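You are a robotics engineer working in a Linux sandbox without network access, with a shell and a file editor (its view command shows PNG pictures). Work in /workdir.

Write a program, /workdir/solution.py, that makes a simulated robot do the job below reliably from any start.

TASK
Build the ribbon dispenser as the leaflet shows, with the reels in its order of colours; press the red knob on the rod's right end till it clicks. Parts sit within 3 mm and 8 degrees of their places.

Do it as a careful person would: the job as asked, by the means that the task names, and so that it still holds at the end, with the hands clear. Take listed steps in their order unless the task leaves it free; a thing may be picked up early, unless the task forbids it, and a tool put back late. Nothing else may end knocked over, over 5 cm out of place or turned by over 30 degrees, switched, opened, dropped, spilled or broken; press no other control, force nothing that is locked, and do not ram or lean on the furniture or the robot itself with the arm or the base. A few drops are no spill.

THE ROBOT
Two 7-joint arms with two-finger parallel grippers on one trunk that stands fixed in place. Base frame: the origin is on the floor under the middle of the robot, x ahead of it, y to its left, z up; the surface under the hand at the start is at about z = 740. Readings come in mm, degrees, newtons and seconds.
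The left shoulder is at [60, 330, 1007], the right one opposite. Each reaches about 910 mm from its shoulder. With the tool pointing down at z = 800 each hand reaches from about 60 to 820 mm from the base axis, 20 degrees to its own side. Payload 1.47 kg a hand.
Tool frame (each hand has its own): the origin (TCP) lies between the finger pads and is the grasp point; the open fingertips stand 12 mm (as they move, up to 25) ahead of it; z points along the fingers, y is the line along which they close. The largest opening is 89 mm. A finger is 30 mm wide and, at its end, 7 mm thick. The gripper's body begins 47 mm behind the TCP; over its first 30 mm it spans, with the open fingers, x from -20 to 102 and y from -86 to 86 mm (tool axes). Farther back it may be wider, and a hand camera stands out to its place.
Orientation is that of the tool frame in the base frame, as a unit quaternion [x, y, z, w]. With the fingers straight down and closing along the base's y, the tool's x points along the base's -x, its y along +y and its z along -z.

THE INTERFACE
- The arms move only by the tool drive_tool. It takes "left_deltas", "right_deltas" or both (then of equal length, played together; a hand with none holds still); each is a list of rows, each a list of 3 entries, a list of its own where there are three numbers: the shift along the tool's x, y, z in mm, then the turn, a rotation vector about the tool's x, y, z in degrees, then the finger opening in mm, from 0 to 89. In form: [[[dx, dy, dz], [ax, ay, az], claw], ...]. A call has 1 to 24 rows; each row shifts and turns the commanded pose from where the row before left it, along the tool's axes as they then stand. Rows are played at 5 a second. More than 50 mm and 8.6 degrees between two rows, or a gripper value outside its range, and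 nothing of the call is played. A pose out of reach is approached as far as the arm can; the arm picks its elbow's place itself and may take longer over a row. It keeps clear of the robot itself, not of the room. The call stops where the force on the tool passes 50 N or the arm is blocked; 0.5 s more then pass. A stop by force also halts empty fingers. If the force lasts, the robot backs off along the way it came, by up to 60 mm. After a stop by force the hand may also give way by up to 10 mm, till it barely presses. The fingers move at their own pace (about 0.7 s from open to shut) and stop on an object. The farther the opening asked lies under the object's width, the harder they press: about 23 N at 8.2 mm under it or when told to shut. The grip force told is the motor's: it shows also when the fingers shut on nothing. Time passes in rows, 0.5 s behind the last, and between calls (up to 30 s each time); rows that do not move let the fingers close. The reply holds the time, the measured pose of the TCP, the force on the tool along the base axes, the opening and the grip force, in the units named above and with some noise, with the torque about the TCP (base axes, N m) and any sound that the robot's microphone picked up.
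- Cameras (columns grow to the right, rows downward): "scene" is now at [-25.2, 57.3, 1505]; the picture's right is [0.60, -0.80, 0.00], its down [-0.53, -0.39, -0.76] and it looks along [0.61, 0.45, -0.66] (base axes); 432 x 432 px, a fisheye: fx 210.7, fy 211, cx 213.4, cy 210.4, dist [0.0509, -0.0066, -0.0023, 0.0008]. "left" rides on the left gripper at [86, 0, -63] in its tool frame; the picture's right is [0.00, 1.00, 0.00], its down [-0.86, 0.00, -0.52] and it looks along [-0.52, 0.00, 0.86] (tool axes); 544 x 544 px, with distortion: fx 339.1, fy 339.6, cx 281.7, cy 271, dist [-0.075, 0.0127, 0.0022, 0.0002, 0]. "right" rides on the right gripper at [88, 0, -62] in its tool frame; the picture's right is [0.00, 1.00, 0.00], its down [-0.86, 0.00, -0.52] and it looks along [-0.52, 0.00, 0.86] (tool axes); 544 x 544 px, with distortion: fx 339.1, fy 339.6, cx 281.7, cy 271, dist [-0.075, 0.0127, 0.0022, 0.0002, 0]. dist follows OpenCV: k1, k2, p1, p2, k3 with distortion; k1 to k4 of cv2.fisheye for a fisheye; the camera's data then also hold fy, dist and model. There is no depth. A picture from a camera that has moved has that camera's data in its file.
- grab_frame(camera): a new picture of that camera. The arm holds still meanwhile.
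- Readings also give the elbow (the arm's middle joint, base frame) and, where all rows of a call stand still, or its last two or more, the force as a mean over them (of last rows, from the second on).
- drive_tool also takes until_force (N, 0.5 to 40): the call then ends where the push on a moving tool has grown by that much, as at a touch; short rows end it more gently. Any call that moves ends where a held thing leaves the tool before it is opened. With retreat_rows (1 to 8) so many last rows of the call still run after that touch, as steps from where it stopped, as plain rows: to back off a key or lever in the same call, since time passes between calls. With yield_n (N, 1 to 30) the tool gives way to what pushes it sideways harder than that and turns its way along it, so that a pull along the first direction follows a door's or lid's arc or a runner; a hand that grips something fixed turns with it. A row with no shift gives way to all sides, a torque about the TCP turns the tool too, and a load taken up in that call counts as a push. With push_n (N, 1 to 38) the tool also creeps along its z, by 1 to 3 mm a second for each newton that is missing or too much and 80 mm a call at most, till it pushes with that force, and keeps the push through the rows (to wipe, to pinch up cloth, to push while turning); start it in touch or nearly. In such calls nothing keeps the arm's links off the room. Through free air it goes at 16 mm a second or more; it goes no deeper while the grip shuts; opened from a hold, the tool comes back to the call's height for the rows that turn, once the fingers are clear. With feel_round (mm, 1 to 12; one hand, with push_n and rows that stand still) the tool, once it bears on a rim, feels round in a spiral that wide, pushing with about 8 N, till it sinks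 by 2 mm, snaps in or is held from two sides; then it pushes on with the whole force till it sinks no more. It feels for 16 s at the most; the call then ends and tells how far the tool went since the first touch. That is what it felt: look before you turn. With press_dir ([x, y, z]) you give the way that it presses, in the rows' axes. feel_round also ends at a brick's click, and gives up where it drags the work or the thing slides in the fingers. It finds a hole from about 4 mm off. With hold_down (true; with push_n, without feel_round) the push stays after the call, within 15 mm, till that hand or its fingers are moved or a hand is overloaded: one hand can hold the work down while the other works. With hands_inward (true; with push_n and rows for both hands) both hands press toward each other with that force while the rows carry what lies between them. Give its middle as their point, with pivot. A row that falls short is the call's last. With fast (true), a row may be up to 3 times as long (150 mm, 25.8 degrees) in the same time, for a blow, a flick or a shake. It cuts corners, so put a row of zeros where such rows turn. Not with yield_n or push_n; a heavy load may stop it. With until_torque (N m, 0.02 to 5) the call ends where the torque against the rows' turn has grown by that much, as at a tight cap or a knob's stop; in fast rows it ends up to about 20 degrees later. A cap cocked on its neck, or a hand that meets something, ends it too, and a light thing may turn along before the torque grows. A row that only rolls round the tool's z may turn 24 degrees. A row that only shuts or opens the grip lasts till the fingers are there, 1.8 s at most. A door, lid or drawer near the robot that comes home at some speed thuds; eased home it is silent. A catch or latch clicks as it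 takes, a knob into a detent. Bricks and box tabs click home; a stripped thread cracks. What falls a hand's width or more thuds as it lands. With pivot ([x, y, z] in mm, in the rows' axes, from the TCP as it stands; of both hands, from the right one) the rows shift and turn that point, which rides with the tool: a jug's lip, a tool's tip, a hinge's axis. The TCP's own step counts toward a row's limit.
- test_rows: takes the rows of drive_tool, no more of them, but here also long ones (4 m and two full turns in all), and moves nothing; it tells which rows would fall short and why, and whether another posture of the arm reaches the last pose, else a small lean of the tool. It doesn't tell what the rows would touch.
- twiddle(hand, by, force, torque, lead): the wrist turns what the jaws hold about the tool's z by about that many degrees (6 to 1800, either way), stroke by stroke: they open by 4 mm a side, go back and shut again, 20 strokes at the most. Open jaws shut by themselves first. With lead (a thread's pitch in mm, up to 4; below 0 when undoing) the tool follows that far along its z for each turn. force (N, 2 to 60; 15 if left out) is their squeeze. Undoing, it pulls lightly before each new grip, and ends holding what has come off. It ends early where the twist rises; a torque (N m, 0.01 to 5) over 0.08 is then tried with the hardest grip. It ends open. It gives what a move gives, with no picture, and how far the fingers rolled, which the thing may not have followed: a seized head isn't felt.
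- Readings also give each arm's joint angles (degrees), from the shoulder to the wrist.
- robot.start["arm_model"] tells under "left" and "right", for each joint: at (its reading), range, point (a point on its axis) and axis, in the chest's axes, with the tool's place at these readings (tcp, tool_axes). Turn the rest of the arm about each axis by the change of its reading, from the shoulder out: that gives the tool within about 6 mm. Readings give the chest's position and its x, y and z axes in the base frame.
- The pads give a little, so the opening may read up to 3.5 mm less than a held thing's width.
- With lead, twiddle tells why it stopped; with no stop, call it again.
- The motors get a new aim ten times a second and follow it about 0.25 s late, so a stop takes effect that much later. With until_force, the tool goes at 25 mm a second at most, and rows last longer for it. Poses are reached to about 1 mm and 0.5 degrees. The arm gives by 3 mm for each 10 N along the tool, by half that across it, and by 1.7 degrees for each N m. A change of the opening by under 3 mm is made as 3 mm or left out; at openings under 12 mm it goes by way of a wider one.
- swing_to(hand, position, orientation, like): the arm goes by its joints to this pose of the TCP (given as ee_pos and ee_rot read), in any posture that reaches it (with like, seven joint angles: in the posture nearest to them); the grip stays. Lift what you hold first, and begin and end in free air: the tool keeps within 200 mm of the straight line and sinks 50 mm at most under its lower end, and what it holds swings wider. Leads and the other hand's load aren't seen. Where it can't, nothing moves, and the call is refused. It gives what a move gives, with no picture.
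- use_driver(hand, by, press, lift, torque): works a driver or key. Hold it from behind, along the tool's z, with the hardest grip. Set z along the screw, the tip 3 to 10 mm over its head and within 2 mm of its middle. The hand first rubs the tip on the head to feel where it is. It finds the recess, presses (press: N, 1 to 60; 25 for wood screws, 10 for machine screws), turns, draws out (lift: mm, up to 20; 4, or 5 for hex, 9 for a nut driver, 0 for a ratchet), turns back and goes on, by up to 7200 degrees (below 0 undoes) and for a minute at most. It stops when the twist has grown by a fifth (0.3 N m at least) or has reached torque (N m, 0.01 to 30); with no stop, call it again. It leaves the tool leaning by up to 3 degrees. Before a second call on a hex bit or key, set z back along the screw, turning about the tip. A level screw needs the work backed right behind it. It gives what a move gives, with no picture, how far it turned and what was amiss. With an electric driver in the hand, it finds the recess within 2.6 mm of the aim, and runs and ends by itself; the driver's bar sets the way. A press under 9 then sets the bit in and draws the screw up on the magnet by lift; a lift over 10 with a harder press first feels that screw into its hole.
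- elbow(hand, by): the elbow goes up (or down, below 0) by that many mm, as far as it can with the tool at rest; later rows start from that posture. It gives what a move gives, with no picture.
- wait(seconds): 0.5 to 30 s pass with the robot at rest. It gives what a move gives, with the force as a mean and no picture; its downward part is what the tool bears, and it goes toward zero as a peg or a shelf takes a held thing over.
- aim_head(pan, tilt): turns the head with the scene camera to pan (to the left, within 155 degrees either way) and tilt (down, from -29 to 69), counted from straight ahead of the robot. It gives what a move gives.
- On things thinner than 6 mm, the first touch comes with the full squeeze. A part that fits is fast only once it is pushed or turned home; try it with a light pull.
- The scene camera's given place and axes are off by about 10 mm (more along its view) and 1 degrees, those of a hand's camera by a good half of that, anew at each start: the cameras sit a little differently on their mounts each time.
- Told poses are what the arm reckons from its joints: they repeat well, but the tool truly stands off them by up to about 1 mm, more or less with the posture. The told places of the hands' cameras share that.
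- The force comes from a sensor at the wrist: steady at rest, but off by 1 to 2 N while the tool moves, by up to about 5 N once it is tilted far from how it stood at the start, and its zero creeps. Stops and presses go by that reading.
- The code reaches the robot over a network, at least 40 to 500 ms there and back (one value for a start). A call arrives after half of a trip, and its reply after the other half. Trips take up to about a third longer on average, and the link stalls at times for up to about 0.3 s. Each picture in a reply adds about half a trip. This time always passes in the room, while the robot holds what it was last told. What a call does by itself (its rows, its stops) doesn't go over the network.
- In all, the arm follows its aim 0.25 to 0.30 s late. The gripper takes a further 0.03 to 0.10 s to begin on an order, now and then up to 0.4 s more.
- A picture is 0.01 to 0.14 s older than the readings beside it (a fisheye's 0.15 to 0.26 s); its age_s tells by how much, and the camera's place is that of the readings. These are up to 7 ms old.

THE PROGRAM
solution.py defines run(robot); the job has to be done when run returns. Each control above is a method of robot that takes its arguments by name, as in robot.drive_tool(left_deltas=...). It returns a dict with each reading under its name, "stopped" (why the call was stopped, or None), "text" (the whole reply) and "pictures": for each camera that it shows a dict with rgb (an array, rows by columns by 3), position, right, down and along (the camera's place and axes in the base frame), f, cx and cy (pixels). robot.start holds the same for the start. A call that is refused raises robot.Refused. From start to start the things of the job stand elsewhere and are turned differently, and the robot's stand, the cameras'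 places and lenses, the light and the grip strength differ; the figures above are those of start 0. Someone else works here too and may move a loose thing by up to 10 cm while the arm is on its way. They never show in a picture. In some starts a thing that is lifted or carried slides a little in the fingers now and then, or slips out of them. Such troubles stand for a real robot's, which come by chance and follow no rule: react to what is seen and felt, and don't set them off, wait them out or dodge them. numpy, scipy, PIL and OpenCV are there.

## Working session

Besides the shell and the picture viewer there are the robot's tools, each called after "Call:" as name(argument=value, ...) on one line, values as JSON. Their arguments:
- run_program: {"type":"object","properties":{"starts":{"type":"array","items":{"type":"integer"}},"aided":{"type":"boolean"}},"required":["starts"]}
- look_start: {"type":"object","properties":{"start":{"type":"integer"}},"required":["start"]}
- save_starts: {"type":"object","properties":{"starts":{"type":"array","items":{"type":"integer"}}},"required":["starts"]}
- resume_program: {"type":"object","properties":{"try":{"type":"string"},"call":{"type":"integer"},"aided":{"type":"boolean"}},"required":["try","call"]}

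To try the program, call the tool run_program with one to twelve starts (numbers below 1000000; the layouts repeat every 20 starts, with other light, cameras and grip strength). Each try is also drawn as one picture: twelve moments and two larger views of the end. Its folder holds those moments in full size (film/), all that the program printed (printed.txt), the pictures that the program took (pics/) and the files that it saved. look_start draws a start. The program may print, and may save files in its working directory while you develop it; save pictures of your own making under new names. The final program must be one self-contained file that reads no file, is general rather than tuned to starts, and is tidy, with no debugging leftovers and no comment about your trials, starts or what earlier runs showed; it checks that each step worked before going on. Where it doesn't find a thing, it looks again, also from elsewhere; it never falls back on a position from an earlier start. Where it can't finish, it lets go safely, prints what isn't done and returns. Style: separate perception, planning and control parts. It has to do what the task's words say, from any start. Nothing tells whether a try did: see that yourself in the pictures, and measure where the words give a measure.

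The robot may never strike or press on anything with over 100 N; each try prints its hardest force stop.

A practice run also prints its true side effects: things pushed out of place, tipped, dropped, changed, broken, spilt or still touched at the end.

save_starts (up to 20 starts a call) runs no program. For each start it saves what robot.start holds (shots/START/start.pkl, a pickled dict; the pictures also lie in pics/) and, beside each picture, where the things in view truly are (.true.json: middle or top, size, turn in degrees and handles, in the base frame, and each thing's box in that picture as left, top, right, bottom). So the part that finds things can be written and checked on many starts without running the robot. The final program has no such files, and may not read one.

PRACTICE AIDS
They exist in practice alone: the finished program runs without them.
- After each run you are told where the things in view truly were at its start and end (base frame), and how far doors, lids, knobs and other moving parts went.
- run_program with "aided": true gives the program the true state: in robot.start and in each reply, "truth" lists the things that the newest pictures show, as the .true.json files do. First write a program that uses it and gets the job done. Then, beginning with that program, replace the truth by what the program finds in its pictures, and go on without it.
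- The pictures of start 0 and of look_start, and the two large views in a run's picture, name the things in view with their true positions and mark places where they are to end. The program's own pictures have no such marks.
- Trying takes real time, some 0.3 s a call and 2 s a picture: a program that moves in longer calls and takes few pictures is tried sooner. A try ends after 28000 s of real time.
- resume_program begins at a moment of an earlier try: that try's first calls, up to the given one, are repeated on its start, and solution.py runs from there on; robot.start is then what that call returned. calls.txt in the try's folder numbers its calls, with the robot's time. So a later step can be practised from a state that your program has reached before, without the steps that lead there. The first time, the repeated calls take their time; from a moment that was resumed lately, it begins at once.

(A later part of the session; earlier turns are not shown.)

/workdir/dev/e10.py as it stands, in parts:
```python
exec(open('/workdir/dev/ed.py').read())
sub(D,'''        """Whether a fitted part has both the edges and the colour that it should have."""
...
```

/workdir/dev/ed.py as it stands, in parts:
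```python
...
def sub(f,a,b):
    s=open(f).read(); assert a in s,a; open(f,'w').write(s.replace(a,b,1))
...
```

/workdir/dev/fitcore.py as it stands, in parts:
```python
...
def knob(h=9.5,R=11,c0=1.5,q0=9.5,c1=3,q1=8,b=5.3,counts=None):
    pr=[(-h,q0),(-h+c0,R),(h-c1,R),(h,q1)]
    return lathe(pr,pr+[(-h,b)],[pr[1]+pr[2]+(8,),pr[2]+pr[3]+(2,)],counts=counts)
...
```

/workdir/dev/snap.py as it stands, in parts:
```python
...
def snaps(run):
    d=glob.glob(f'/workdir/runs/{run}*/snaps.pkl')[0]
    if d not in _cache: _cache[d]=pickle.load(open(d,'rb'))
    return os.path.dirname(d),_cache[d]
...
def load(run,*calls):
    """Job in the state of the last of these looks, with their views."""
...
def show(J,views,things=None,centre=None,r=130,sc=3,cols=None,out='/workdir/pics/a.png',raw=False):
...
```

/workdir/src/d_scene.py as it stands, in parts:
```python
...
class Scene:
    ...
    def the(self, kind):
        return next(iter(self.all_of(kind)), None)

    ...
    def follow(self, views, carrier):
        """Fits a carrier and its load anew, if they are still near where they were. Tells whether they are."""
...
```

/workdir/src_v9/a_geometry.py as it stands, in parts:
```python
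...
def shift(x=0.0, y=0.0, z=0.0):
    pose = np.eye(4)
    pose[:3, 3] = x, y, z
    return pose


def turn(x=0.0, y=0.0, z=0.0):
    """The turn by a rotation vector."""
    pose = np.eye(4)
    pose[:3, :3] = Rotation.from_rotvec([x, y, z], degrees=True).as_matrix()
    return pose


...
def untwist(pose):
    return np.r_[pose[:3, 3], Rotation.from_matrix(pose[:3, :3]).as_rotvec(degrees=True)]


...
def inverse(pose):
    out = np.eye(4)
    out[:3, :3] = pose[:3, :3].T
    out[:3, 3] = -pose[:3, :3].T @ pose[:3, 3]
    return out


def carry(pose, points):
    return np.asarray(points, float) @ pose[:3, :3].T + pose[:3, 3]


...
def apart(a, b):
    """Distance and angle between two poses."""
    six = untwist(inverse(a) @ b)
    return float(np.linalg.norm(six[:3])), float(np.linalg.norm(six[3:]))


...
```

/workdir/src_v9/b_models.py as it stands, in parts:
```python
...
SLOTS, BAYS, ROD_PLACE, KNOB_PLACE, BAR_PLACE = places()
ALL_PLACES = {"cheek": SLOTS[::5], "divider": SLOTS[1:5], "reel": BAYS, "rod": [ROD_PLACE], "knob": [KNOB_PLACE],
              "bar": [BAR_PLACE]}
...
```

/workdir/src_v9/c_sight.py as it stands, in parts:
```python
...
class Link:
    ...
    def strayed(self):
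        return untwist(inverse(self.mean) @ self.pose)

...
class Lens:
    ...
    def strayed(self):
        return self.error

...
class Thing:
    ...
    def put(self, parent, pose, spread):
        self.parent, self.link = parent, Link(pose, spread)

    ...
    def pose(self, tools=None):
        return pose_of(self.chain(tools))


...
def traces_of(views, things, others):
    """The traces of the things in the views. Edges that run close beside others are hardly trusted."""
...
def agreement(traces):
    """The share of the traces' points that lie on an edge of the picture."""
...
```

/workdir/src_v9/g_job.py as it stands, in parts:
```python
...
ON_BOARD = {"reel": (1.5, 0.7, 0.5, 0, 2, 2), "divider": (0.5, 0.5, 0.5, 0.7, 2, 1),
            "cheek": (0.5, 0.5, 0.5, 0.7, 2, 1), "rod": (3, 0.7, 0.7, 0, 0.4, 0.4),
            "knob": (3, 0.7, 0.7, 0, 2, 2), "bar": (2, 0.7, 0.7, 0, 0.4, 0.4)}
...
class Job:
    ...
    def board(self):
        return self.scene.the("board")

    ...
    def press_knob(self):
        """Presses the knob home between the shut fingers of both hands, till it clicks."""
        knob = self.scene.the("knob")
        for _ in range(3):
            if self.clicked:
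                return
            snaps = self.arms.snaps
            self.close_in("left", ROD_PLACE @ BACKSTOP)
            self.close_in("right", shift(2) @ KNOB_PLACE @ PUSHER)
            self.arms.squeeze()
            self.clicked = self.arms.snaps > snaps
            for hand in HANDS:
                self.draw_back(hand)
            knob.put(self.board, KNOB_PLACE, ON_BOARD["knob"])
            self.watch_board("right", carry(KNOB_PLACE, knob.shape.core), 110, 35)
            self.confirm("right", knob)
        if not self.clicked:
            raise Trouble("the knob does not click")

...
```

```bash
cd /workdir; sed -n 372,599p src/d_scene.py
```

```text
    # Keeping track

    def has_its_colour(self, views, part):
        """Whether a part has the right colour, if the views show enough of it to tell."""
        colours = self.core_colours(views, part)
        return len(colours) <= 20 or part.kind in ("board", "rod") or suits(colours, part).mean() > 0.25

    def confirms(self, views, part, share):
        """Whether a fitted part has both the edges and the colour that it should have. A pale one takes on the tint
        of what is near, so very good edges will do for it."""
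        spare = share - LEAST_AGREEMENT[part.kind]
        return spare > 0.25 and not part.colour or spare > 0 and self.has_its_colour(views, part)

    def follow(self, views, carrier):
        """Fits a carrier and its load anew, if they are still near where they were. Tells whether they are."""
        group = [carrier] + self.load(carrier)
        before = [thing.link.pose for thing in group]
        share, best = 0.45, before
        for span in (0.0, 15.0):
            for thing, pose in zip(group, before):
                thing.link.pose = pose
            carrier.put(self.table, before[0], ON_TABLE)
            if span:
                self.home_in(views, carrier, span)
            fit(traces_of(views, group, self.things), [carrier.link], (6, 4))
            self.reconcile(views, [thing for thing in group if thing.kind != "reel"])
            self.settle(views, group, ((3, 2, 2),))
            accord = self.accord(views, carrier)
            if accord > share:
                share, best = accord, [thing.link.pose for thing in group]
            if share > (0.7 if carrier.kind in SEATS else 0.45):
                break
        for thing, pose in zip(group, best):
            thing.link.pose = pose
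        if best is not before and carrier.kind in SPACING:
            self.count_seats(views, carrier)
        return best is not before

    def reconcile(self, views, things):
        """An arm may stand some mm off its reading, so that views disagree. Shifts each that this clearly helps."""
        showing = [traces for traces in (traces_of([view], things, self.things) for view in views)
                   if sum(len(trace.points) for trace in traces) > 100]
        for traces in showing if len(showing) > 1 else ():
            slack = traces[0].view.tools[traces[0].view.hand][1]
            before = slack.pose, slack.mean
            fit(traces, [slack], (3, 2))
            needed = max(agreement(traces) + 0.12, 0.45)
            if needed < 0.7:
                sweep(traces, slack, (5, 5, 5, 0, 0, 0), (1, 1, 1, 1, 1, 1))
                slack.mean = slack.pose
                fit(traces, [slack], (3, 2))
            if agreement(traces) < needed:
                slack.pose, slack.mean = before

    def accord(self, views, carrier):
        """How well a carrier and its load agree with the views. One part may be missing from a holder."""
        load = self.load(carrier)
        traces = traces_of(views, [carrier] + load, self.things)
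        rests = [[trace for trace in traces if trace.thing is not part] for part in load if carrier.kind in SEATS]
        return max([agreement(traces)] + [agreement(rest) - 0.08 for rest in rests])

    def count_seats(self, views, carrier):
        """Slots and seats look alike, so a fit may lie some of them off. Shifts it to where most of it agrees."""
        fitted, load, tries = carrier.link.pose, self.load(carrier), []
        for count in range(-3, 4):
            carrier.link.pose = fitted @ shift(count * SPACING[carrier.kind])
            traces = traces_of(views, [carrier] + load, self.things)
            merit = agreement(traces) ** 2 * sum(trace.trust.sum() for trace in traces)
            merit *= 0.6 ** sum(not self.has_its_colour(views, part) for part in load if part.colour)
            tries.append((merit if count else 1.05 * merit + 1, carrier.link.pose))
        carrier.link.pose = max(tries, key=lambda entry: entry[0])[1]
        carrier.link.mean = carrier.link.mean @ inverse(fitted) @ carrier.link.pose

    def reseat(self, holder):
        """Takes the parts in a holder to sit just as it has them, where it leaves them no play."""
        for part in self.load(holder):
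            part.link.mean = min((seat @ flip for _, seat in SEATS[holder.kind] for flip in (np.eye(4), HALF_TURN)),
                                 key=lambda seat: sum(apart(seat, part.link.pose)))
            part.link.pose = part.link.mean @ twist(part.link.strayed() * (part.link.spread > 1.5))

    def swung(self, views, part):
        """Finds how far a part that is pinched has swung about the line between the fingers."""
        x, z, angle = np.mgrid[-8:9:2, -8:9:2, -50:51:2].reshape(3, -1)
        pivot = shift(z=fingertip(views[0].openings[part.parent]) - 5)
        poses = pivot @ twists(np.column_stack([x, 0 * x, z, 0 * x, angle, 0 * x])) @ inverse(pivot) @ part.link.pose
        traces, tool = traces_of(views, [part], self.things), pose_of(views[0].tools[part.parent])
        support = sum(trace.support(tool @ poses).sum(axis=1) for trace in traces) - np.abs(angle) / 5
        part.put(part.parent, poses[support.argmax()], LOOSE)

    def sees(self, views, part):
        """Fits a part closely, and if that fails a little farther off. Tells whether it is there."""
        before = part.link
        part.link = copy.copy(before)
        if self.confirms(views, part, self.settle(views, [part], ((5, 4, 3), (2, 2)))[part]):
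            return True
        part.link = copy.copy(before)
        level = np.sqrt(np.maximum(1 - part.pose(views[0].tools)[2, :3] ** 2, 0))
        sweep(traces_of(views, [part], self.things), part.link, np.r_[6 * level, 0, 0, 0], (0.8, 0.8, 0.8, 1, 1, 1))
        part.link.mean = part.link.pose
        if self.confirms(views, part, self.settle(views, [part], ((3, 2), (2, 2)))[part] - 0.1):
            return True
        part.link = before
        return False

    def gauge(self, views, part):
        """Measures how a part sits between the fingers, where it may have slid. Tells whether that worked."""
        before, loose, tries = part.link, part.link.spread > 1.5, []
        down = -part.pose(views[0].tools)[2, :3]
        for span, sunk in ((3.0, 0), (9.0, 6), (9.0, 18)):
            part.put(part.parent, before.pose @ shift(*sunk * down * loose[:3]), before.spread)
            spans, steps = loose * np.array([span] * 3 + [span * 1.7] * 3), np.array([1.0] * 3 + [1.5] * 3)
            if part.shape.hull.high[0] > 50:
                spans[3:], steps[3:] = spans[3:] / 3, steps[3:] / 3
            sweep(traces_of(views, [part], self.things), part.link, spans, steps * (1.3 if sunk else 1))
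            part.link.mean = part.link.pose
            share = self.settle(views, [part], ((4, 3), (2, 2)))[part]
            if not sunk and self.confirms(views, part, share - 0.25):
                return True
            if self.confirms(views, part, share):
                tries.append((share - (0.03 if sunk else 0), part.link))
        part.link = max(tries, key=lambda entry: entry[0], default=(0, before))[1]
        return bool(tries)

    @staticmethod
    def coloured(points, masks):
        """For some hundreds of points, in how many of the views they lie on the mask."""
        pixels = [view.project(points.reshape(-1, 100, 3)) for view, _ in masks]
        hits = sum(pick(mask, at) for (_, mask), at in zip(masks, pixels))
        seen = sum(pick(np.ones_like(mask), at) for (_, mask), at in zip(masks, pixels))
        return (hits / np.maximum(seen, 2.5)).ravel()

    def stale(self, points, part):
        """How far the first views already showed a part's colour at the points, away from the holders."""
        masks = [(view, suits(hsv(view.balanced), part).astype(np.float32)) for view in self.first_views]
        share = self.coloured(points, masks)
        for holder in self.all_of(*SEATS):
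            share[holder.shape.hull.at(holder.pose()).gap(points * [1, 1, 0] + self.height * UP) < 25] = 0
        return np.maximum(share, self.printed(points))

    def printed(self, points):
        """Whether the points lie on or behind a leaflet, where all that is seen is a drawing."""
        return np.any([LEAFLET.at(pose).gap(points) < 1 for pose in self.leaflets], axis=0)

    def fresh_colour(self, clues, part, spot, reach):
        """Points about a spot at which the views show a part's colour, where the first views did not."""
        points = np.random.default_rng(0).normal(size=(300000, 3)) * [reach, reach, 25]
        points = np.column_stack([spot[:2] + points[:, :2], self.height + np.abs(points[:, 2])])
        now = self.coloured(points, [(clue.view, clue.colour) for clue in clues])
        best = np.argsort(-now)[:20000]
        return points[best][np.argsort(self.stale(points[best], part) - now[best])[:500]]

    def niches(self, part):
        """Poses of a part in the free seats and places that it could have dropped into."""
        poses = [self.the("board").pose() @ place for place in (ALL_PLACES[part.kind] if part.shape.flanks else SLOTS)]
        poses += [self.the(holder).pose() @ seat for holder in SEATS for kinds, seat in SEATS[holder]
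                  if part.kind in kinds]
        taken = [thing.pose() for thing in self.all_of(*IN_SEAT)
                 if thing is not part and thing.shape.flanks == part.shape.flanks]
        return [pose @ flip for pose in poses if all(apart(pose, other)[0] > 8 for other in taken)
                for flip in (np.eye(4), HALF_TURN)]

    def guesses(self, clues, part, spot, reach):
        """Poses that a lost part may have. The knob's outline tells little of its turn, so each turn is tried."""
        poses, known = [], []
        for pose in hunt(clues, self.fresh_colour(clues, part, spot, reach), self.height):
            core = carry(pose, part.shape.core)
            if len(poses) < 6 and all(tree.query(core)[0].max() > 4 for tree in known):
                poses.append(pose)
                known.append(cKDTree(core))
        if part.kind == "knob":
            turns = [turn(z=yaw) for yaw in range(0, 360, 20)] + [turn(y=90), turn(y=-90)]
            poses += [shift(*poses[0][:3, 3]) @ way for way in turns]
        return poses + [pose for pose in self.niches(part) if np.linalg.norm(pose[:2, 3] - spot[:2]) < 1.5 * reach]

    def seek(self, views, part, spot, reach):
        """Looks for a part that may lie anyhow, about so far from a spot. Leaves it at the likeliest pose, and tells
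        whether that is sure."""
        others = [thing for thing in self.things if thing is not part]
        clues, tries = [Clue(view, part, others, self.leaflets) for view in views], []
        for pose in self.guesses(clues, part, spot, reach):
            part.put(self.table, inverse(self.table.pose()) @ pose, LOOSE)
            near = self.best_views(views, part, 4)
            share = self.settle(near, [part], ((4, 3), (3, 2, 2)))[part]
            merit = np.mean([clue.score(part.pose()[None], 1.0) for clue in clues])
            core = carry(part.pose(), part.shape.core[:100])
            old = self.stale(core, part).mean() > 0.4
            sure = self.printed(core).mean() < 0.3 and self.confirms(near, part, share - (0.32 if old else 0.12))
            tries.append((share + merit - 0.3 * old, sure, part.link.pose))
        _, sure, pose = max(tries, key=lambda entry: entry[0])
        part.put(self.table, rolled(pose, UP) if part.shape.flanks else pose, LOOSE)
        if part.kind == "knob":
            self.tell_bore(self.best_views(views, part, 4), part)
        return sure

    def bare(self, points):
        """Whether one of the first views showed bare wood at these points on the table."""
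        wood = np.zeros(len(points), bool)
        for view in self.first_views:
            hue, saturation, brightness = view.colours(points).T
            wood |= (view.shows(points) & (np.abs(hue - 33) < 8) & (np.abs(saturation - 0.48) < 0.17)
                     & (brightness > 0.25))
        return wood

    # The leaflets

    def find_leaflets(self, views):
        """Finds the sheets that lean at the back by their lower edges."""
        found = scan(views, self.height, LEAFLET_STENCIL, np.arange(-120, -59, 1.0), 2, apart_by=400.0)
        self.leaflets = [self.table.pose() @ pose @ turn(x=LEAFLET_SLOPE) for score, pose in found if score > 0.06]

    def read_order(self):
        """The reels from left to right, as a leaflet's last panel shows them from above; None if none is read."""
        reels = self.all_of("reel")
        x, y = np.meshgrid(np.arange(65.0, 215.0), np.arange(20.0, 85.0))
        readings = []
        for leaflet, view in itertools.product(self.leaflets, self.first_views):
            image, seen = view.flatten(carry(leaflet, np.dstack([x, y, np.zeros(x.shape)])))
            spots = []
            for reel in reels:
                cover = cv2.blur((has_colour(hsv(image), reel.colour) & seen) * 1.0, (9, 25))
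                best = cover >= cover.max() - 0.05
                spots.append((np.median(x[best]), cover.max()))
            places, covers = np.array(spots).T
            gaps = np.diff(np.sort(places))
            if covers.min() > 0.5 and np.ptp(gaps) < 0.4 * gaps.mean():
                readings.append((covers.min(), np.argsort(places)))
        return [reels[i] for i in max(readings, key=lambda entry: entry[0])[1]] if readings else None
```

```bash
cd /workdir; grep -h -B1 -A2 RECONC runs/032_start13[678]/log.txt runs/032_start140/log.txt | grep -E "RECONC|gauge|follow" | cut -c1-190 | head -60; cat > dev/t23.py <<'E'
exec(open('/workdir/dev/snap.py').read())
J,vs=load('032_start138',467,472); S=J.scene
show(J,vs,centre=J.board.pose()[:3,3]+[0,0,30],r=150,sc=2,raw=True,cols=2)
print(S.follow(vs,J.board))
for p in S.load(J.board):
    place = min(ALL_PLACES[p.kind], key=lambda place: apart(place, p.link.pose)[0])
    print(p.kind,untwist(inverse(place)@p.link.pose).round(1),untwist(inverse(place)@p.link.mean).round(1)[:3])
for v in vs: print(v.n,agreement(traces_of([v],[J.board]+S.load(J.board),S.things)),v.tools[v.hand][1].strayed(),v.tools[v.hand][1].mean[:3,3])
E
OMP_NUM_THREADS=1 python3 dev/t23.py
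```

```text
[52 95] RECONCILED 51 [-2.8  0.3 -0.1]
[52 95] follow [51, 52] board True [473.3 138.8 739.7] yaw -75.5 moved [0.24 0.54 0.08] agree 0.92 slack [ 0.02 -0.05  0.02  0.02 -0.01  0.08] [ 0.05  0.01  0.22 -0.03 -0.13 -0.08]
[52 95] gauge [51, 52] cheek True [-0.04  0.75  0.71  0.43 -0.08  0.07] agree 0.83 0.40
[105 188] RECONCILED 104 [-3.   0.2 -0.1]
[105 188] follow [104, 105] board True [473.9 138.9 739.7] yaw -75.6 moved [1.77 1.12 0.01] agree 0.79 slack [ 0.01 -0.11  0.11  0.07 -0.06 -0.02] [ 0.08 -0.08  0.07  0.06 -0.04 -0.01]
[105 188] gauge [104, 105] divider True [-0.15  0.59  1.56 -0.19 -0.03  0.22] agree 0.69 0.79
[143 249] RECONCILED 142 [-3.3 -0.1  0.8]
[143 249] follow [142, 143] board True [473.6 138.7 739.7] yaw -75.5 moved [ 0.45 -0.11  0.03] agree 0.78 slack [ 0.16  0.02 -0.17  0.04 -0.05 -0.03] [ 0.06  0.22  0.22  0.05 -0.03  0.  ]
[143 249] gauge [142, 143] divider True [-0.13 -1.12  1.52 -0.35 -0.08  0.17] agree 0.69 0.74
[168 291] RECONCILED 167 [-3.2 -0.3  0.9]
[168 291] follow [167, 168] board True [473.5 138.9 739.7] yaw -75.6 moved [-0.4  -0.04 -0.07] agree 0.75 slack [ 0.07 -0.02 -0.28  0.04 -0.05  0.01] [ 0.08  0.16  0.1   0.1  -0.03 -0.02]
[168 291] gauge [167, 168] divider True [-0.16  0.23  0.87  0.17 -0.1   0.23] agree 0.70 0.78
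[180 310] RECONCILED 180 [-0.3 -3.2  0.2]
[180 310] follow [179, 180] board True [472.2 142.  739.7] yaw -75.4 moved [0.42 0.51 0.11] agree 0.75 slack [-0.19  0.09 -0.66 -0.01 -0.14 -0.03] [-0.06  0.12  0.08 -0.02 -0.01  0.02]
[180 310] gauge [179, 180] divider True [-0.24 -0.03  0.15  0.93 -0.07  0.33] agree 0.67 0.66
[205 353] RECONCILED 205 [-0.  -3.1 -0.1]
[205 353] follow [204, 205] board True [472.5 141.6 739.7] yaw -75.6 moved [ 0.21  0.14 -0.08] agree 0.76 slack [-0.05  0.1  -0.64 -0.01 -0.05 -0.01] [-0.07  0.23  0.2   0.06 -0.01  0.  ]
[205 353] gauge [204, 205] divider True [-0.18 -0.48 -0.03  0.39 -0.12  0.35] agree 0.83 0.76
[258 479] RECONCILED 258 [-1.7  0.1  1.3]
[258 479] follow [257, 258] board True [473.  138.8 739.7] yaw -75.6 moved [ 0.14  0.02 -0.01] agree 0.76 slack [ 0.07 -0.06 -0.13 -0.01  0.04 -0.01] [ 0.05  0.04 -0.66  0.03  0.    0.02]
[258 479] gauge [257, 258] reel True [ 0.36 -0.03 -0.18 -0.    0.05 -0.06] agree 0.00 0.93
[283 539] RECONCILED 283 [-1.9  0.   1.3]
[283 539] follow [282, 283] board True [472.9 138.8 739.7] yaw -75.6 moved [-0.36  0.03  0.03] agree 0.73 slack [-0.02 -0.15  0.18  0.01  0.09  0.01] [ 0.15 -0.1  -0.64  0.03  0.02  0.  ]
[283 539] gauge [282, 283] reel True [ 0.43 -0.04  0.1   0.    0.04 -0.26] agree 0.00 0.94
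[74 117] RECONCILED 74 [ 0.  -4.1 -0.4]
[74 117] follow [73, 74] board True [608.4  27.6 739.4] yaw -90.2 moved [-0.63 -0.33 -0.03] agree 0.93 slack [ 0.08  0.12 -0.77 -0.03 -0.09 -0.07] [-0.09  0.4   0.37 -0.04 -0.14  0.06]
[74 117] gauge [73, 74] cheek True [ 0.05 -0.76  0.47  0.52  0.08 -0.14] agree 0.81 0.73
[99 160] RECONCILED 99 [ 0.1 -5.  -0.1]
[99 160] follow [98, 99] board True [608.1  28.6 739.4] yaw -90.0 moved [-1.21 -0.38  0.15] agree 0.84 slack [ 0.05  0.63 -0.19 -0.11 -0.11 -0.07] [-0.61  0.36  0.31  0.09 -0.13  0.06]
[99 160] gauge [98, 99] cheek True [ 0.05 -1.49  0.62 -0.14  0.04 -0.13] agree 0.68 0.74
[128 199] RECONCILED 128 [-1.3 -4.9  1. ]
[128 199] follow [127, 128] board True [607.6  28.3 739.4] yaw -89.9 moved [-0.22 -0.4   0.01] agree 0.82 slack [ 0.08  0.35 -0.2  -0.04 -0.15 -0.08] [-0.13  0.27 -0.72  0.02 -0.12  0.05]
[128 199] gauge [127, 128] divider True [ 0.03  0.39  2.23 -0.42  0.01 -0.1 ] agree 0.73 0.72
[153 235] RECONCILED 153 [-0.3 -4.5  0.2]
[153 235] follow [152, 153] board True [608.1  27.9 739.4] yaw -89.8 moved [0.24 0.35 0.14] agree 0.79 slack [-0.02  0.18 -0.32 -0.02 -0.2  -0.18] [-0.13  0.17 -0.25  0.02 -0.09  0.15]
[153 235] gauge [152, 153] divider True [ 0.02 -0.02  1.47 -0.39 -0.01 -0.11] agree 0.72 0.79
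[173 268] RECONCILED 173 [-0.2 -4.7  0.1]
[173 268] follow [172, 173] board True [608.4  27.8 739.4] yaw -89.7 moved [0.14 0.36 0.11] agree 0.78 slack [ 0.32  0.26  0.02 -0.03 -0.05 -0.09] [-0.14  0.36  0.01  0.04 -0.06  0.06]
[173 268] gauge [172, 173] divider True [ 0.02  0.3   1.96 -0.4  -0.04 -0.18] agree 0.73 0.80
[200 306] RECONCILED 200 [-0.2 -4.1 -0. ]
[200 306] follow [199, 200] board True [608.1  27.1 739.4] yaw -89.7 moved [-0.27  0.52  0.25] agree 0.76 slack [ 0.09  0.25 -0.09 -0.06 -0.14 -0.15] [-0.19  0.2   0.2  -0.03 -0.07  0.13]
[200 306] gauge [199, 200] divider True [ 0.02 -0.82  0.61  0.22 -0.   -0.12] agree 0.70 0.73
[227 344] RECONCILED 227 [-0.  -3.9 -0.2]
[227 344] follow [226, 227] board True [607.9  26.9 739.4] yaw -89.9 moved [-0.27  0.63  0.22] agree 0.76 slack [-0.1   0.16 -0.42 -0.04 -0.19 -0.14] [-0.12  0.13  0.32 -0.02 -0.09  0.12]
[227 344] gauge [226, 227] divider True [ 0.03 -0.39  0.23 -0.98 -0.02 -0.15] agree 0.68 0.74
[309 509] RECONCILED 309 [-1.9 -1.   0.9]
[309 509] follow [308, 309] board True [607.   24.7 739.4] yaw -90.1 moved [-0.7   0.63 -0.19] agree 0.73 slack [-0.16 -0.03 -0.08  0.02 -0.03  0.01] [ 0.09 -0.1  -0.49  0.02 -0.01 -0.01]
[309 509] gauge [308, 309] reel True [-0.54  0.06 -0.25 -0.   -0.33 -0.1 ] agree 0.10 0.86
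[443 757] RECONCILED 442 [-3.1 -0.8  2.2]
[443 757] follow [442, 443] board True [607.8  24.2 739.4] yaw -90.1 moved [ 0.41 -0.97 -0.13] agree 0.62 slack [-0.13 -0.05 -0.15 -0.03  0.02 -0.05] [ 0.04  0.04  0.45 -0.04 -0.07  0.06]
[443 757] gauge [442, 443] knob True [ 0.08  0.03 -0.13  0.    0.29 -0.21] agree 0.50 0.72
[488 847] RECONCILED 487 [-3.4 -0.3  0.1]
[488 847] follow [487, 488] board True [607.9  24.2 739.4] yaw -90.0 moved [-0.78  0.28  0.12] agree 0.67 slack [ 0.02 -0.24  0.08  0.04 -0.05 -0.03] [ 0.02  0.02  0.38  0.02 -0.02  0.04]
[488 847] gauge [487, 488] bar True [-0.11  0.15 -0.73 -0.    0.44  0.09] agree 0.60 0.51
[243 468] RECONCILED 243 [-0.1  1.9  0.6]
[243 468] follow [242, 243] board True [526.5  -0.6 740.1] yaw -87.5 moved [ 0.23  0.44 -0.04] agree 0.72 slack [-0.28 -0.2  -0.49  0.07 -0.08  0.05] [-0.2  -0.02  0.04 -0.01 -0.09 -0.04]
[243 468] gauge [242, 243] reel True [ 0.62  0.01  2.56 -0.   -0.26 -0.1 ] agree 0.00 0.88
[181 278] RECONCILED 181 [-0.1 -2.2  0.1]
[181 278] follow [180, 181] board True [456.9 167.8 739.9] yaw -81.8 moved [-0.05  0.62  0.06] agree 0.78 slack [ 0.11  0.09  0.01  0.02 -0.13 -0.08] [-0.05  0.12 -0.02  0.01  0.03  0.05]
[181 278] gauge [180, 181] divider True [-0.04 -1.43  1.3  -0.26  0.03  0.08] agree 0.71 0.76
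True
reel [  1.6   0.   -0.1   0.3   0.  179.9] [0. 0. 0.]
reel [-1.2 -0.4  0.1 -7.5  1.1 -0.7] [0. 0. 0.]
reel [  -0.    -0.7    0.1   -1.1   -0.  -178.8] [0. 0. 0.]
reel [   1.5   -0.1   -0.2   -0.7  -23.5 -178.3] [0. 0. 0.]
reel [ 0.6  0.1 -0.4 -0.  -0.  -0.3] [0. 0. 0.]
divider [ 0.1 -0.2  0.1  0.1  1.2  0.2] [0. 0. 0.]
cheek [ 0.1 -0.1 -0.1  0.2  0.1  0.5] [0. 0. 0.]
divider [ 0.  -0.   0.   0.1  0.3  0. ] [0. 0. 0.]
divider [-0.   0.  -0.1 -0.   1.9 -0.3] [0. 0. 0.]
cheek [ 0.  -0.1  0.1 -0.1 -0.4  0.2] [0. 0. 0.]
divider [ 0.   0.  -0.   0.   0.5  0.1] [0. 0. 0.]
rod [-3.5 -0.4 -0.3  0.  -0.1  0.2] [-4.  0.  0.]
knob [ 0.5 -0.7 -0.5  0.   0.7  0.3] [0. 0. 0.]
bar [   1.3    0.1    0.    -0.    54.1 -171.6] [0. 0. 0.]
467 0.5477338315354789 [ 0.27  0.27 -0.23 -0.04  0.01  0.09] [0. 0. 0.]
472 0.4589839989423159 [-0.41  0.19 -0.26 -0.01 -0.12 -0.11] [0. 0. 0.]
```

View /workdir/pics/a.png

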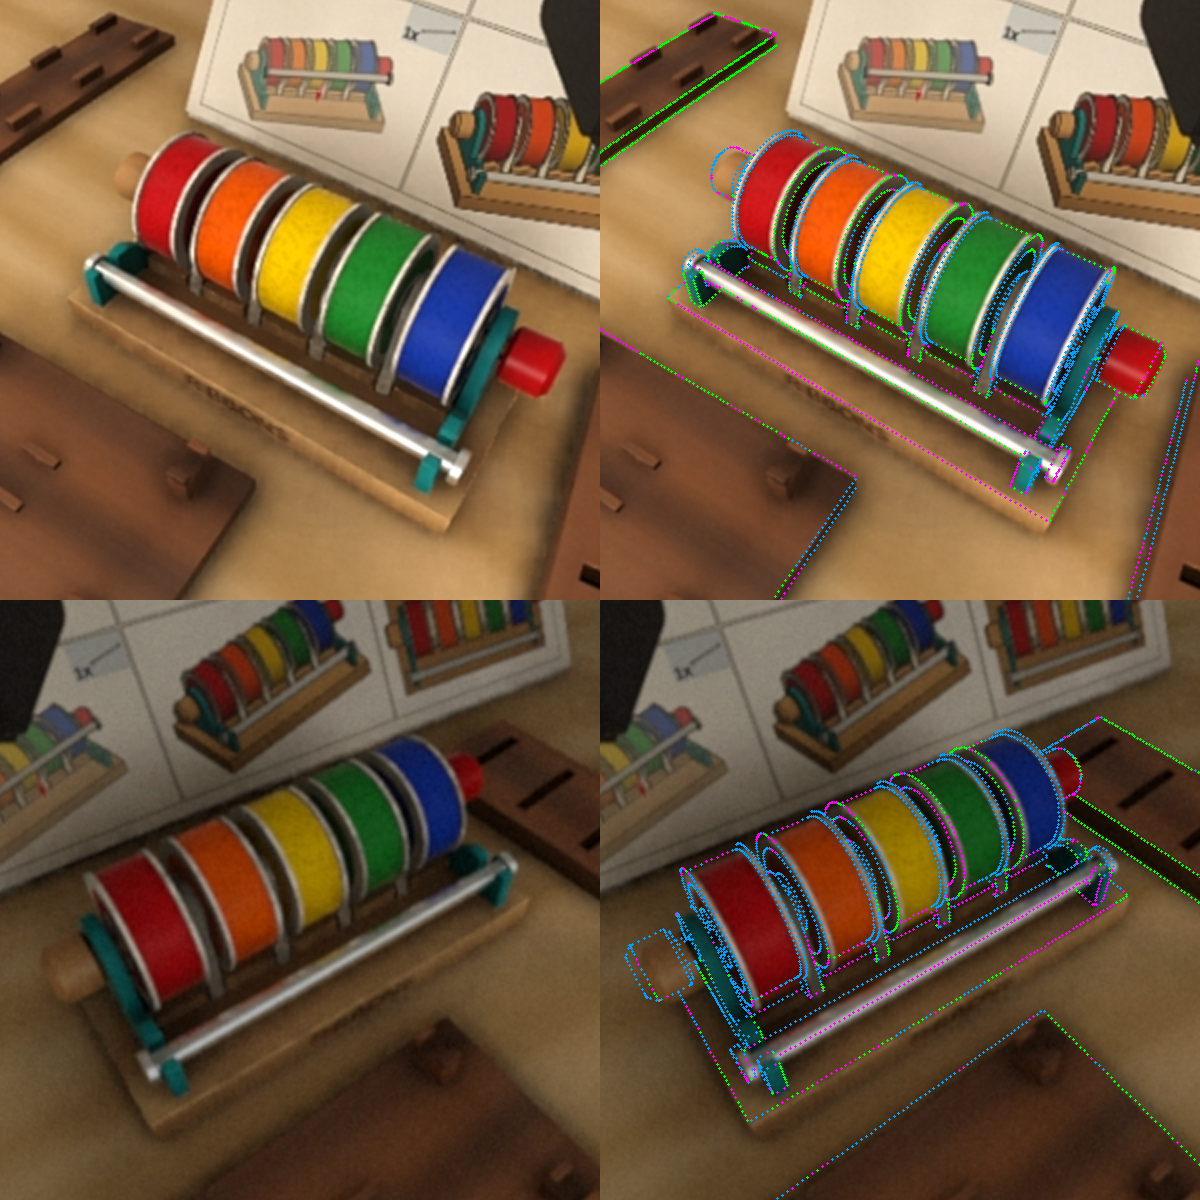

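```bash
cd /workdir; cat > dev/t24.py <<'E'
import sys
exec(open('/workdir/dev/snap.py').read())
rows=[]
for d in sorted(glob.glob('/workdir/runs/%s*'%sys.argv[1])):
    D=pickle.load(open(d+'/snaps.pkl','rb')); T={}
    tr=D['snaps'][-1]['truth']
    if not rows: print(tr[0])
    name=lambda t:t.get('name') or t.get('thing')
    b=[t for t in tr if 'board' in name(t)]
    if not b: print(d,'no board'); continue
    b=b[0]; B=shift(*b['middle'][:2],740)@turn(z=b['turn'] if 'turn' in b else b['turned'])
    out={}
    for t in tr:
        n=name(t)
        if 'middle' not in t: continue
        p=carry(inverse(B),np.array(t['middle'],float))
        for k,key in (('reel','ribbon reel'),('rod','reel rod'),('knob','rod knob'),('bar','guide bar'),('divider','reel divider')):
            if key in n:
                e=min((p-pl[:3,3] for pl in ALL_PLACES[k]),key=lambda e:abs(e[0])); out.setdefault(k,[]).append(e)
    rows.append(out)
    print(d[-3:],*[k+str(np.array(v)[:,0].round(1))+' y%.1f'%np.abs(np.array(v)[:,1]).max() for k,v in out.items()])
E
OMP_NUM_THREADS=1 python3 dev/t24.py 032 2>&1 | cut -c1-260
```

```text
{'name': 'dispenser board', 'centre': [593.0, 101.0, 750.0], 'size': [184.0, 90.0, 21.0], 'yaw': -66.0, 'tilt': 0, 'foot_top_z': [740.0, 761.0]}
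Traceback (most recent call last):
  File "/workdir/dev/t24.py", line 11, in <module>
    b=b[0]; B=shift(*b['middle'][:2],740)@turn(z=b['turn'] if 'turn' in b else b['turned'])
                     ~^^^^^^^^^^
KeyError: 'middle'
```

```bash
cd /workdir; sed -n 305,370p src/g_job.py; grep -E "False|== search|find" runs/032_start139/log.txt runs/032_start132/log.txt | cut -c1-200
```

```text
    def shove(self, part):
        """Wipes a part that lies too near to something into the open."""
        arms, (hand, start, move) = self.arms, self.planner.shove(part)
        self.move(hand, raised(start, 25), 0)
        arms.feel(hand, raised(start, -20), force=2.5, step=4)
        arms.glide(hand, [arms.aim[hand], shift(*move) @ arms.aim[hand]], step=5, push_n=3)
        arms.glide(hand, [raised(arms.aim[hand], 40)], step=10)
        part.put(part.parent, shift(*0.7 * move) @ part.link.pose, LOOSE)
        self.shoves += 1

    def draw_out(self, hand, least_force):
        """Lifts a gripped thing. Stops and says so if it is too heavy, because its holder comes along."""
        for rise in (8, 14):
            self.arms.wiggle(hand, rise * UP, 6)
            if self.arms.force(hand)[2] < least_force - 0.45:
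                return False
        return True

    def let_go(self, hand, part, parent, pose, spread):
        self.arms.set_claw(hand, GRIPS[part.kind].release)
        part.put(parent, pose, spread)
        self.arms.glide(hand, [backed(self.arms.aim[hand], 50)], step=12)

    def set_down(self, hand):
        """Lays what a hand still holds on bare table, and lifts the hand from where the thing has left it."""
        arms, part = self.arms, self.planner.held_by(hand)
        if arms.holding.pop(hand, None):
            self.retire(OTHER[hand])
            self.get_to(hand, raised(self.planner.clear_spot(hand), 30), 0)
            arms.feel(hand, raised(arms.aim[hand], self.scene.height + 10 - arms.aim[hand][2, 3]), force=3, step=4)
            arms.set_claw(hand, min(arms.width(hand) + 12, OPEN))
        part.put(self.scene.table, inverse(self.scene.table.pose()) @ part.pose(self.stand()), LOOSE)
        arms.glide(hand, [backed(arms.aim[hand], 50)], step=12)

    def gauge(self, hand, part, points, yaw):
        """Measures board and held part with both cameras, the free one looking from about this side. Returns what turns
        a wished pose of the part on the board into the tool's pose, or None if they were not both seen."""
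        views = self.watch_board(OTHER[hand], points, yaw, 55) + self.look(hand)
        if not self.scene.follow(views, self.board):
            self.search(self.board)
            return None
        if not self.scene.gauge(views, part):
            return None
        self.scene.settle(views, [self.board, part] + self.scene.load(self.board), ((2, 2),))
        tools = views[0].tools
        for _, slack in tools.values():
            slack.mean = slack.pose
        tail = inverse(part.pose(tools)) @ tools[hand][0].pose
        return lambda pose: self.board.pose() @ pose @ tail

    def bring(self, hand, part, waiting, points, yaw):
        """Holds a part at a pose on the board and gauges it there, with these points of the board in view."""
        for aside in ASIDES:
            tool = self.board.pose() @ waiting @ inverse(part.link.pose)
            if apart(tool, self.arms.aim[hand])[0] > 15:
                self.move(hand, raised(tool, 18))
            self.arms.feel(hand, tool)
            tool_for = self.gauge(hand, part, points, yaw + aside)
            if tool_for and apart(tool_for(waiting), self.arms.aim[hand])[0] < 15:
                return tool_for
        raise Lost(part)

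    def confirm(self, hand, part):
        """Makes sure that a part is seen where it was put."""
        views, place = self.look(hand), part.link.mean
        for yaw in (70, 110, None):
runs/032_start139/log.txt:[30 27] find board True [577.  132.9 740. ] yaw -179.0
runs/032_start139/log.txt:[30 27] find reel holder True [489.5 338.6 740. ] yaw 29.0
runs/032_start139/log.txt:[30 27] find plate holder True [489.1 -76.5 740. ] yaw 13.8
runs/032_start139/log.txt:[30 27] find rod holder True [396.1 105.6 740. ] yaw -78.4
runs/032_start139/log.txt:[35 63] follow [35] board False [581.5 133.6 739.7] yaw -179.3 moved [0. 0. 0.] agree 0.02 slack [0.01 0.   0.13 0.01 0.02 0.  ]
runs/032_start139/log.txt:[35 63] sees [35] board False [0. 0. 0. 0. 0. 0.] agree 0.02
runs/032_start139/log.txt:[39 67] follow [39] board False [581.5 133.6 739.7] yaw -179.3 moved [0. 0. 0.] agree 0.03 slack [ 0.01  0.   -0.05 -0.   -0.01  0.  ]
runs/032_start139/log.txt:[39 67] == search board real 133 cpu 30
runs/032_start139/log.txt:[45 78] find board True [564.   53.2 739.7] yaw -171.7
runs/032_start139/log.txt:[332 624] sees [332] reel False [-0.   -0.06  0.04  0.    0.15 -0.07] agree 0.16
runs/032_start132/log.txt:[30 29] find board True [538.7  75.9 740. ] yaw -79.2
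runs/032_start132/log.txt:[30 29] find reel holder True [473.9 277.7 740. ] yaw -5.2
runs/032_start132/log.txt:[30 29] find plate holder True [ 496.2 -117.7  740. ] yaw 21.9
runs/032_start132/log.txt:[30 29] find rod holder True [382.2 103.8 740. ] yaw -95.3
runs/032_start132/log.txt:[422 819] follow [422] rod holder False [388.3 104.6 740.1] yaw -95.4 moved [0. 0. 0.] agree 0.18 slack [ 0.   -0.   -0.73 -0.05  0.   -0.  ]
```

```bash
cd /workdir; python3 - <<'E'
exec(open('/workdir/dev/ed.py').read())
sub(G,'''        knob = self.scene.the("knob")
        for _ in range(3):
            if self.clicked:''','''        rod, knob = self.scene.the("rod"), self.scene.the("knob")
        for _ in range(3):
            if self.clicked:''')
sub(G,'''            knob.put(self.board, KNOB_PLACE, ON_BOARD["knob"])
            self.watch_board''','''            rod.put(self.board, ROD_PLACE, ON_BOARD["rod"])
            knob.put(self.board, KNOB_PLACE, ON_BOARD["knob"])
            self.watch_board''')
E
diff src_v9/g_job.py src/g_job.py; python3 dev/build.py
```

```text
580c580
<         knob = self.scene.the("knob")
---
>         rod, knob = self.scene.the("rod"), self.scene.the("knob")
590a591
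>             rod.put(self.board, ROD_PLACE, ON_BOARD["rod"])
```

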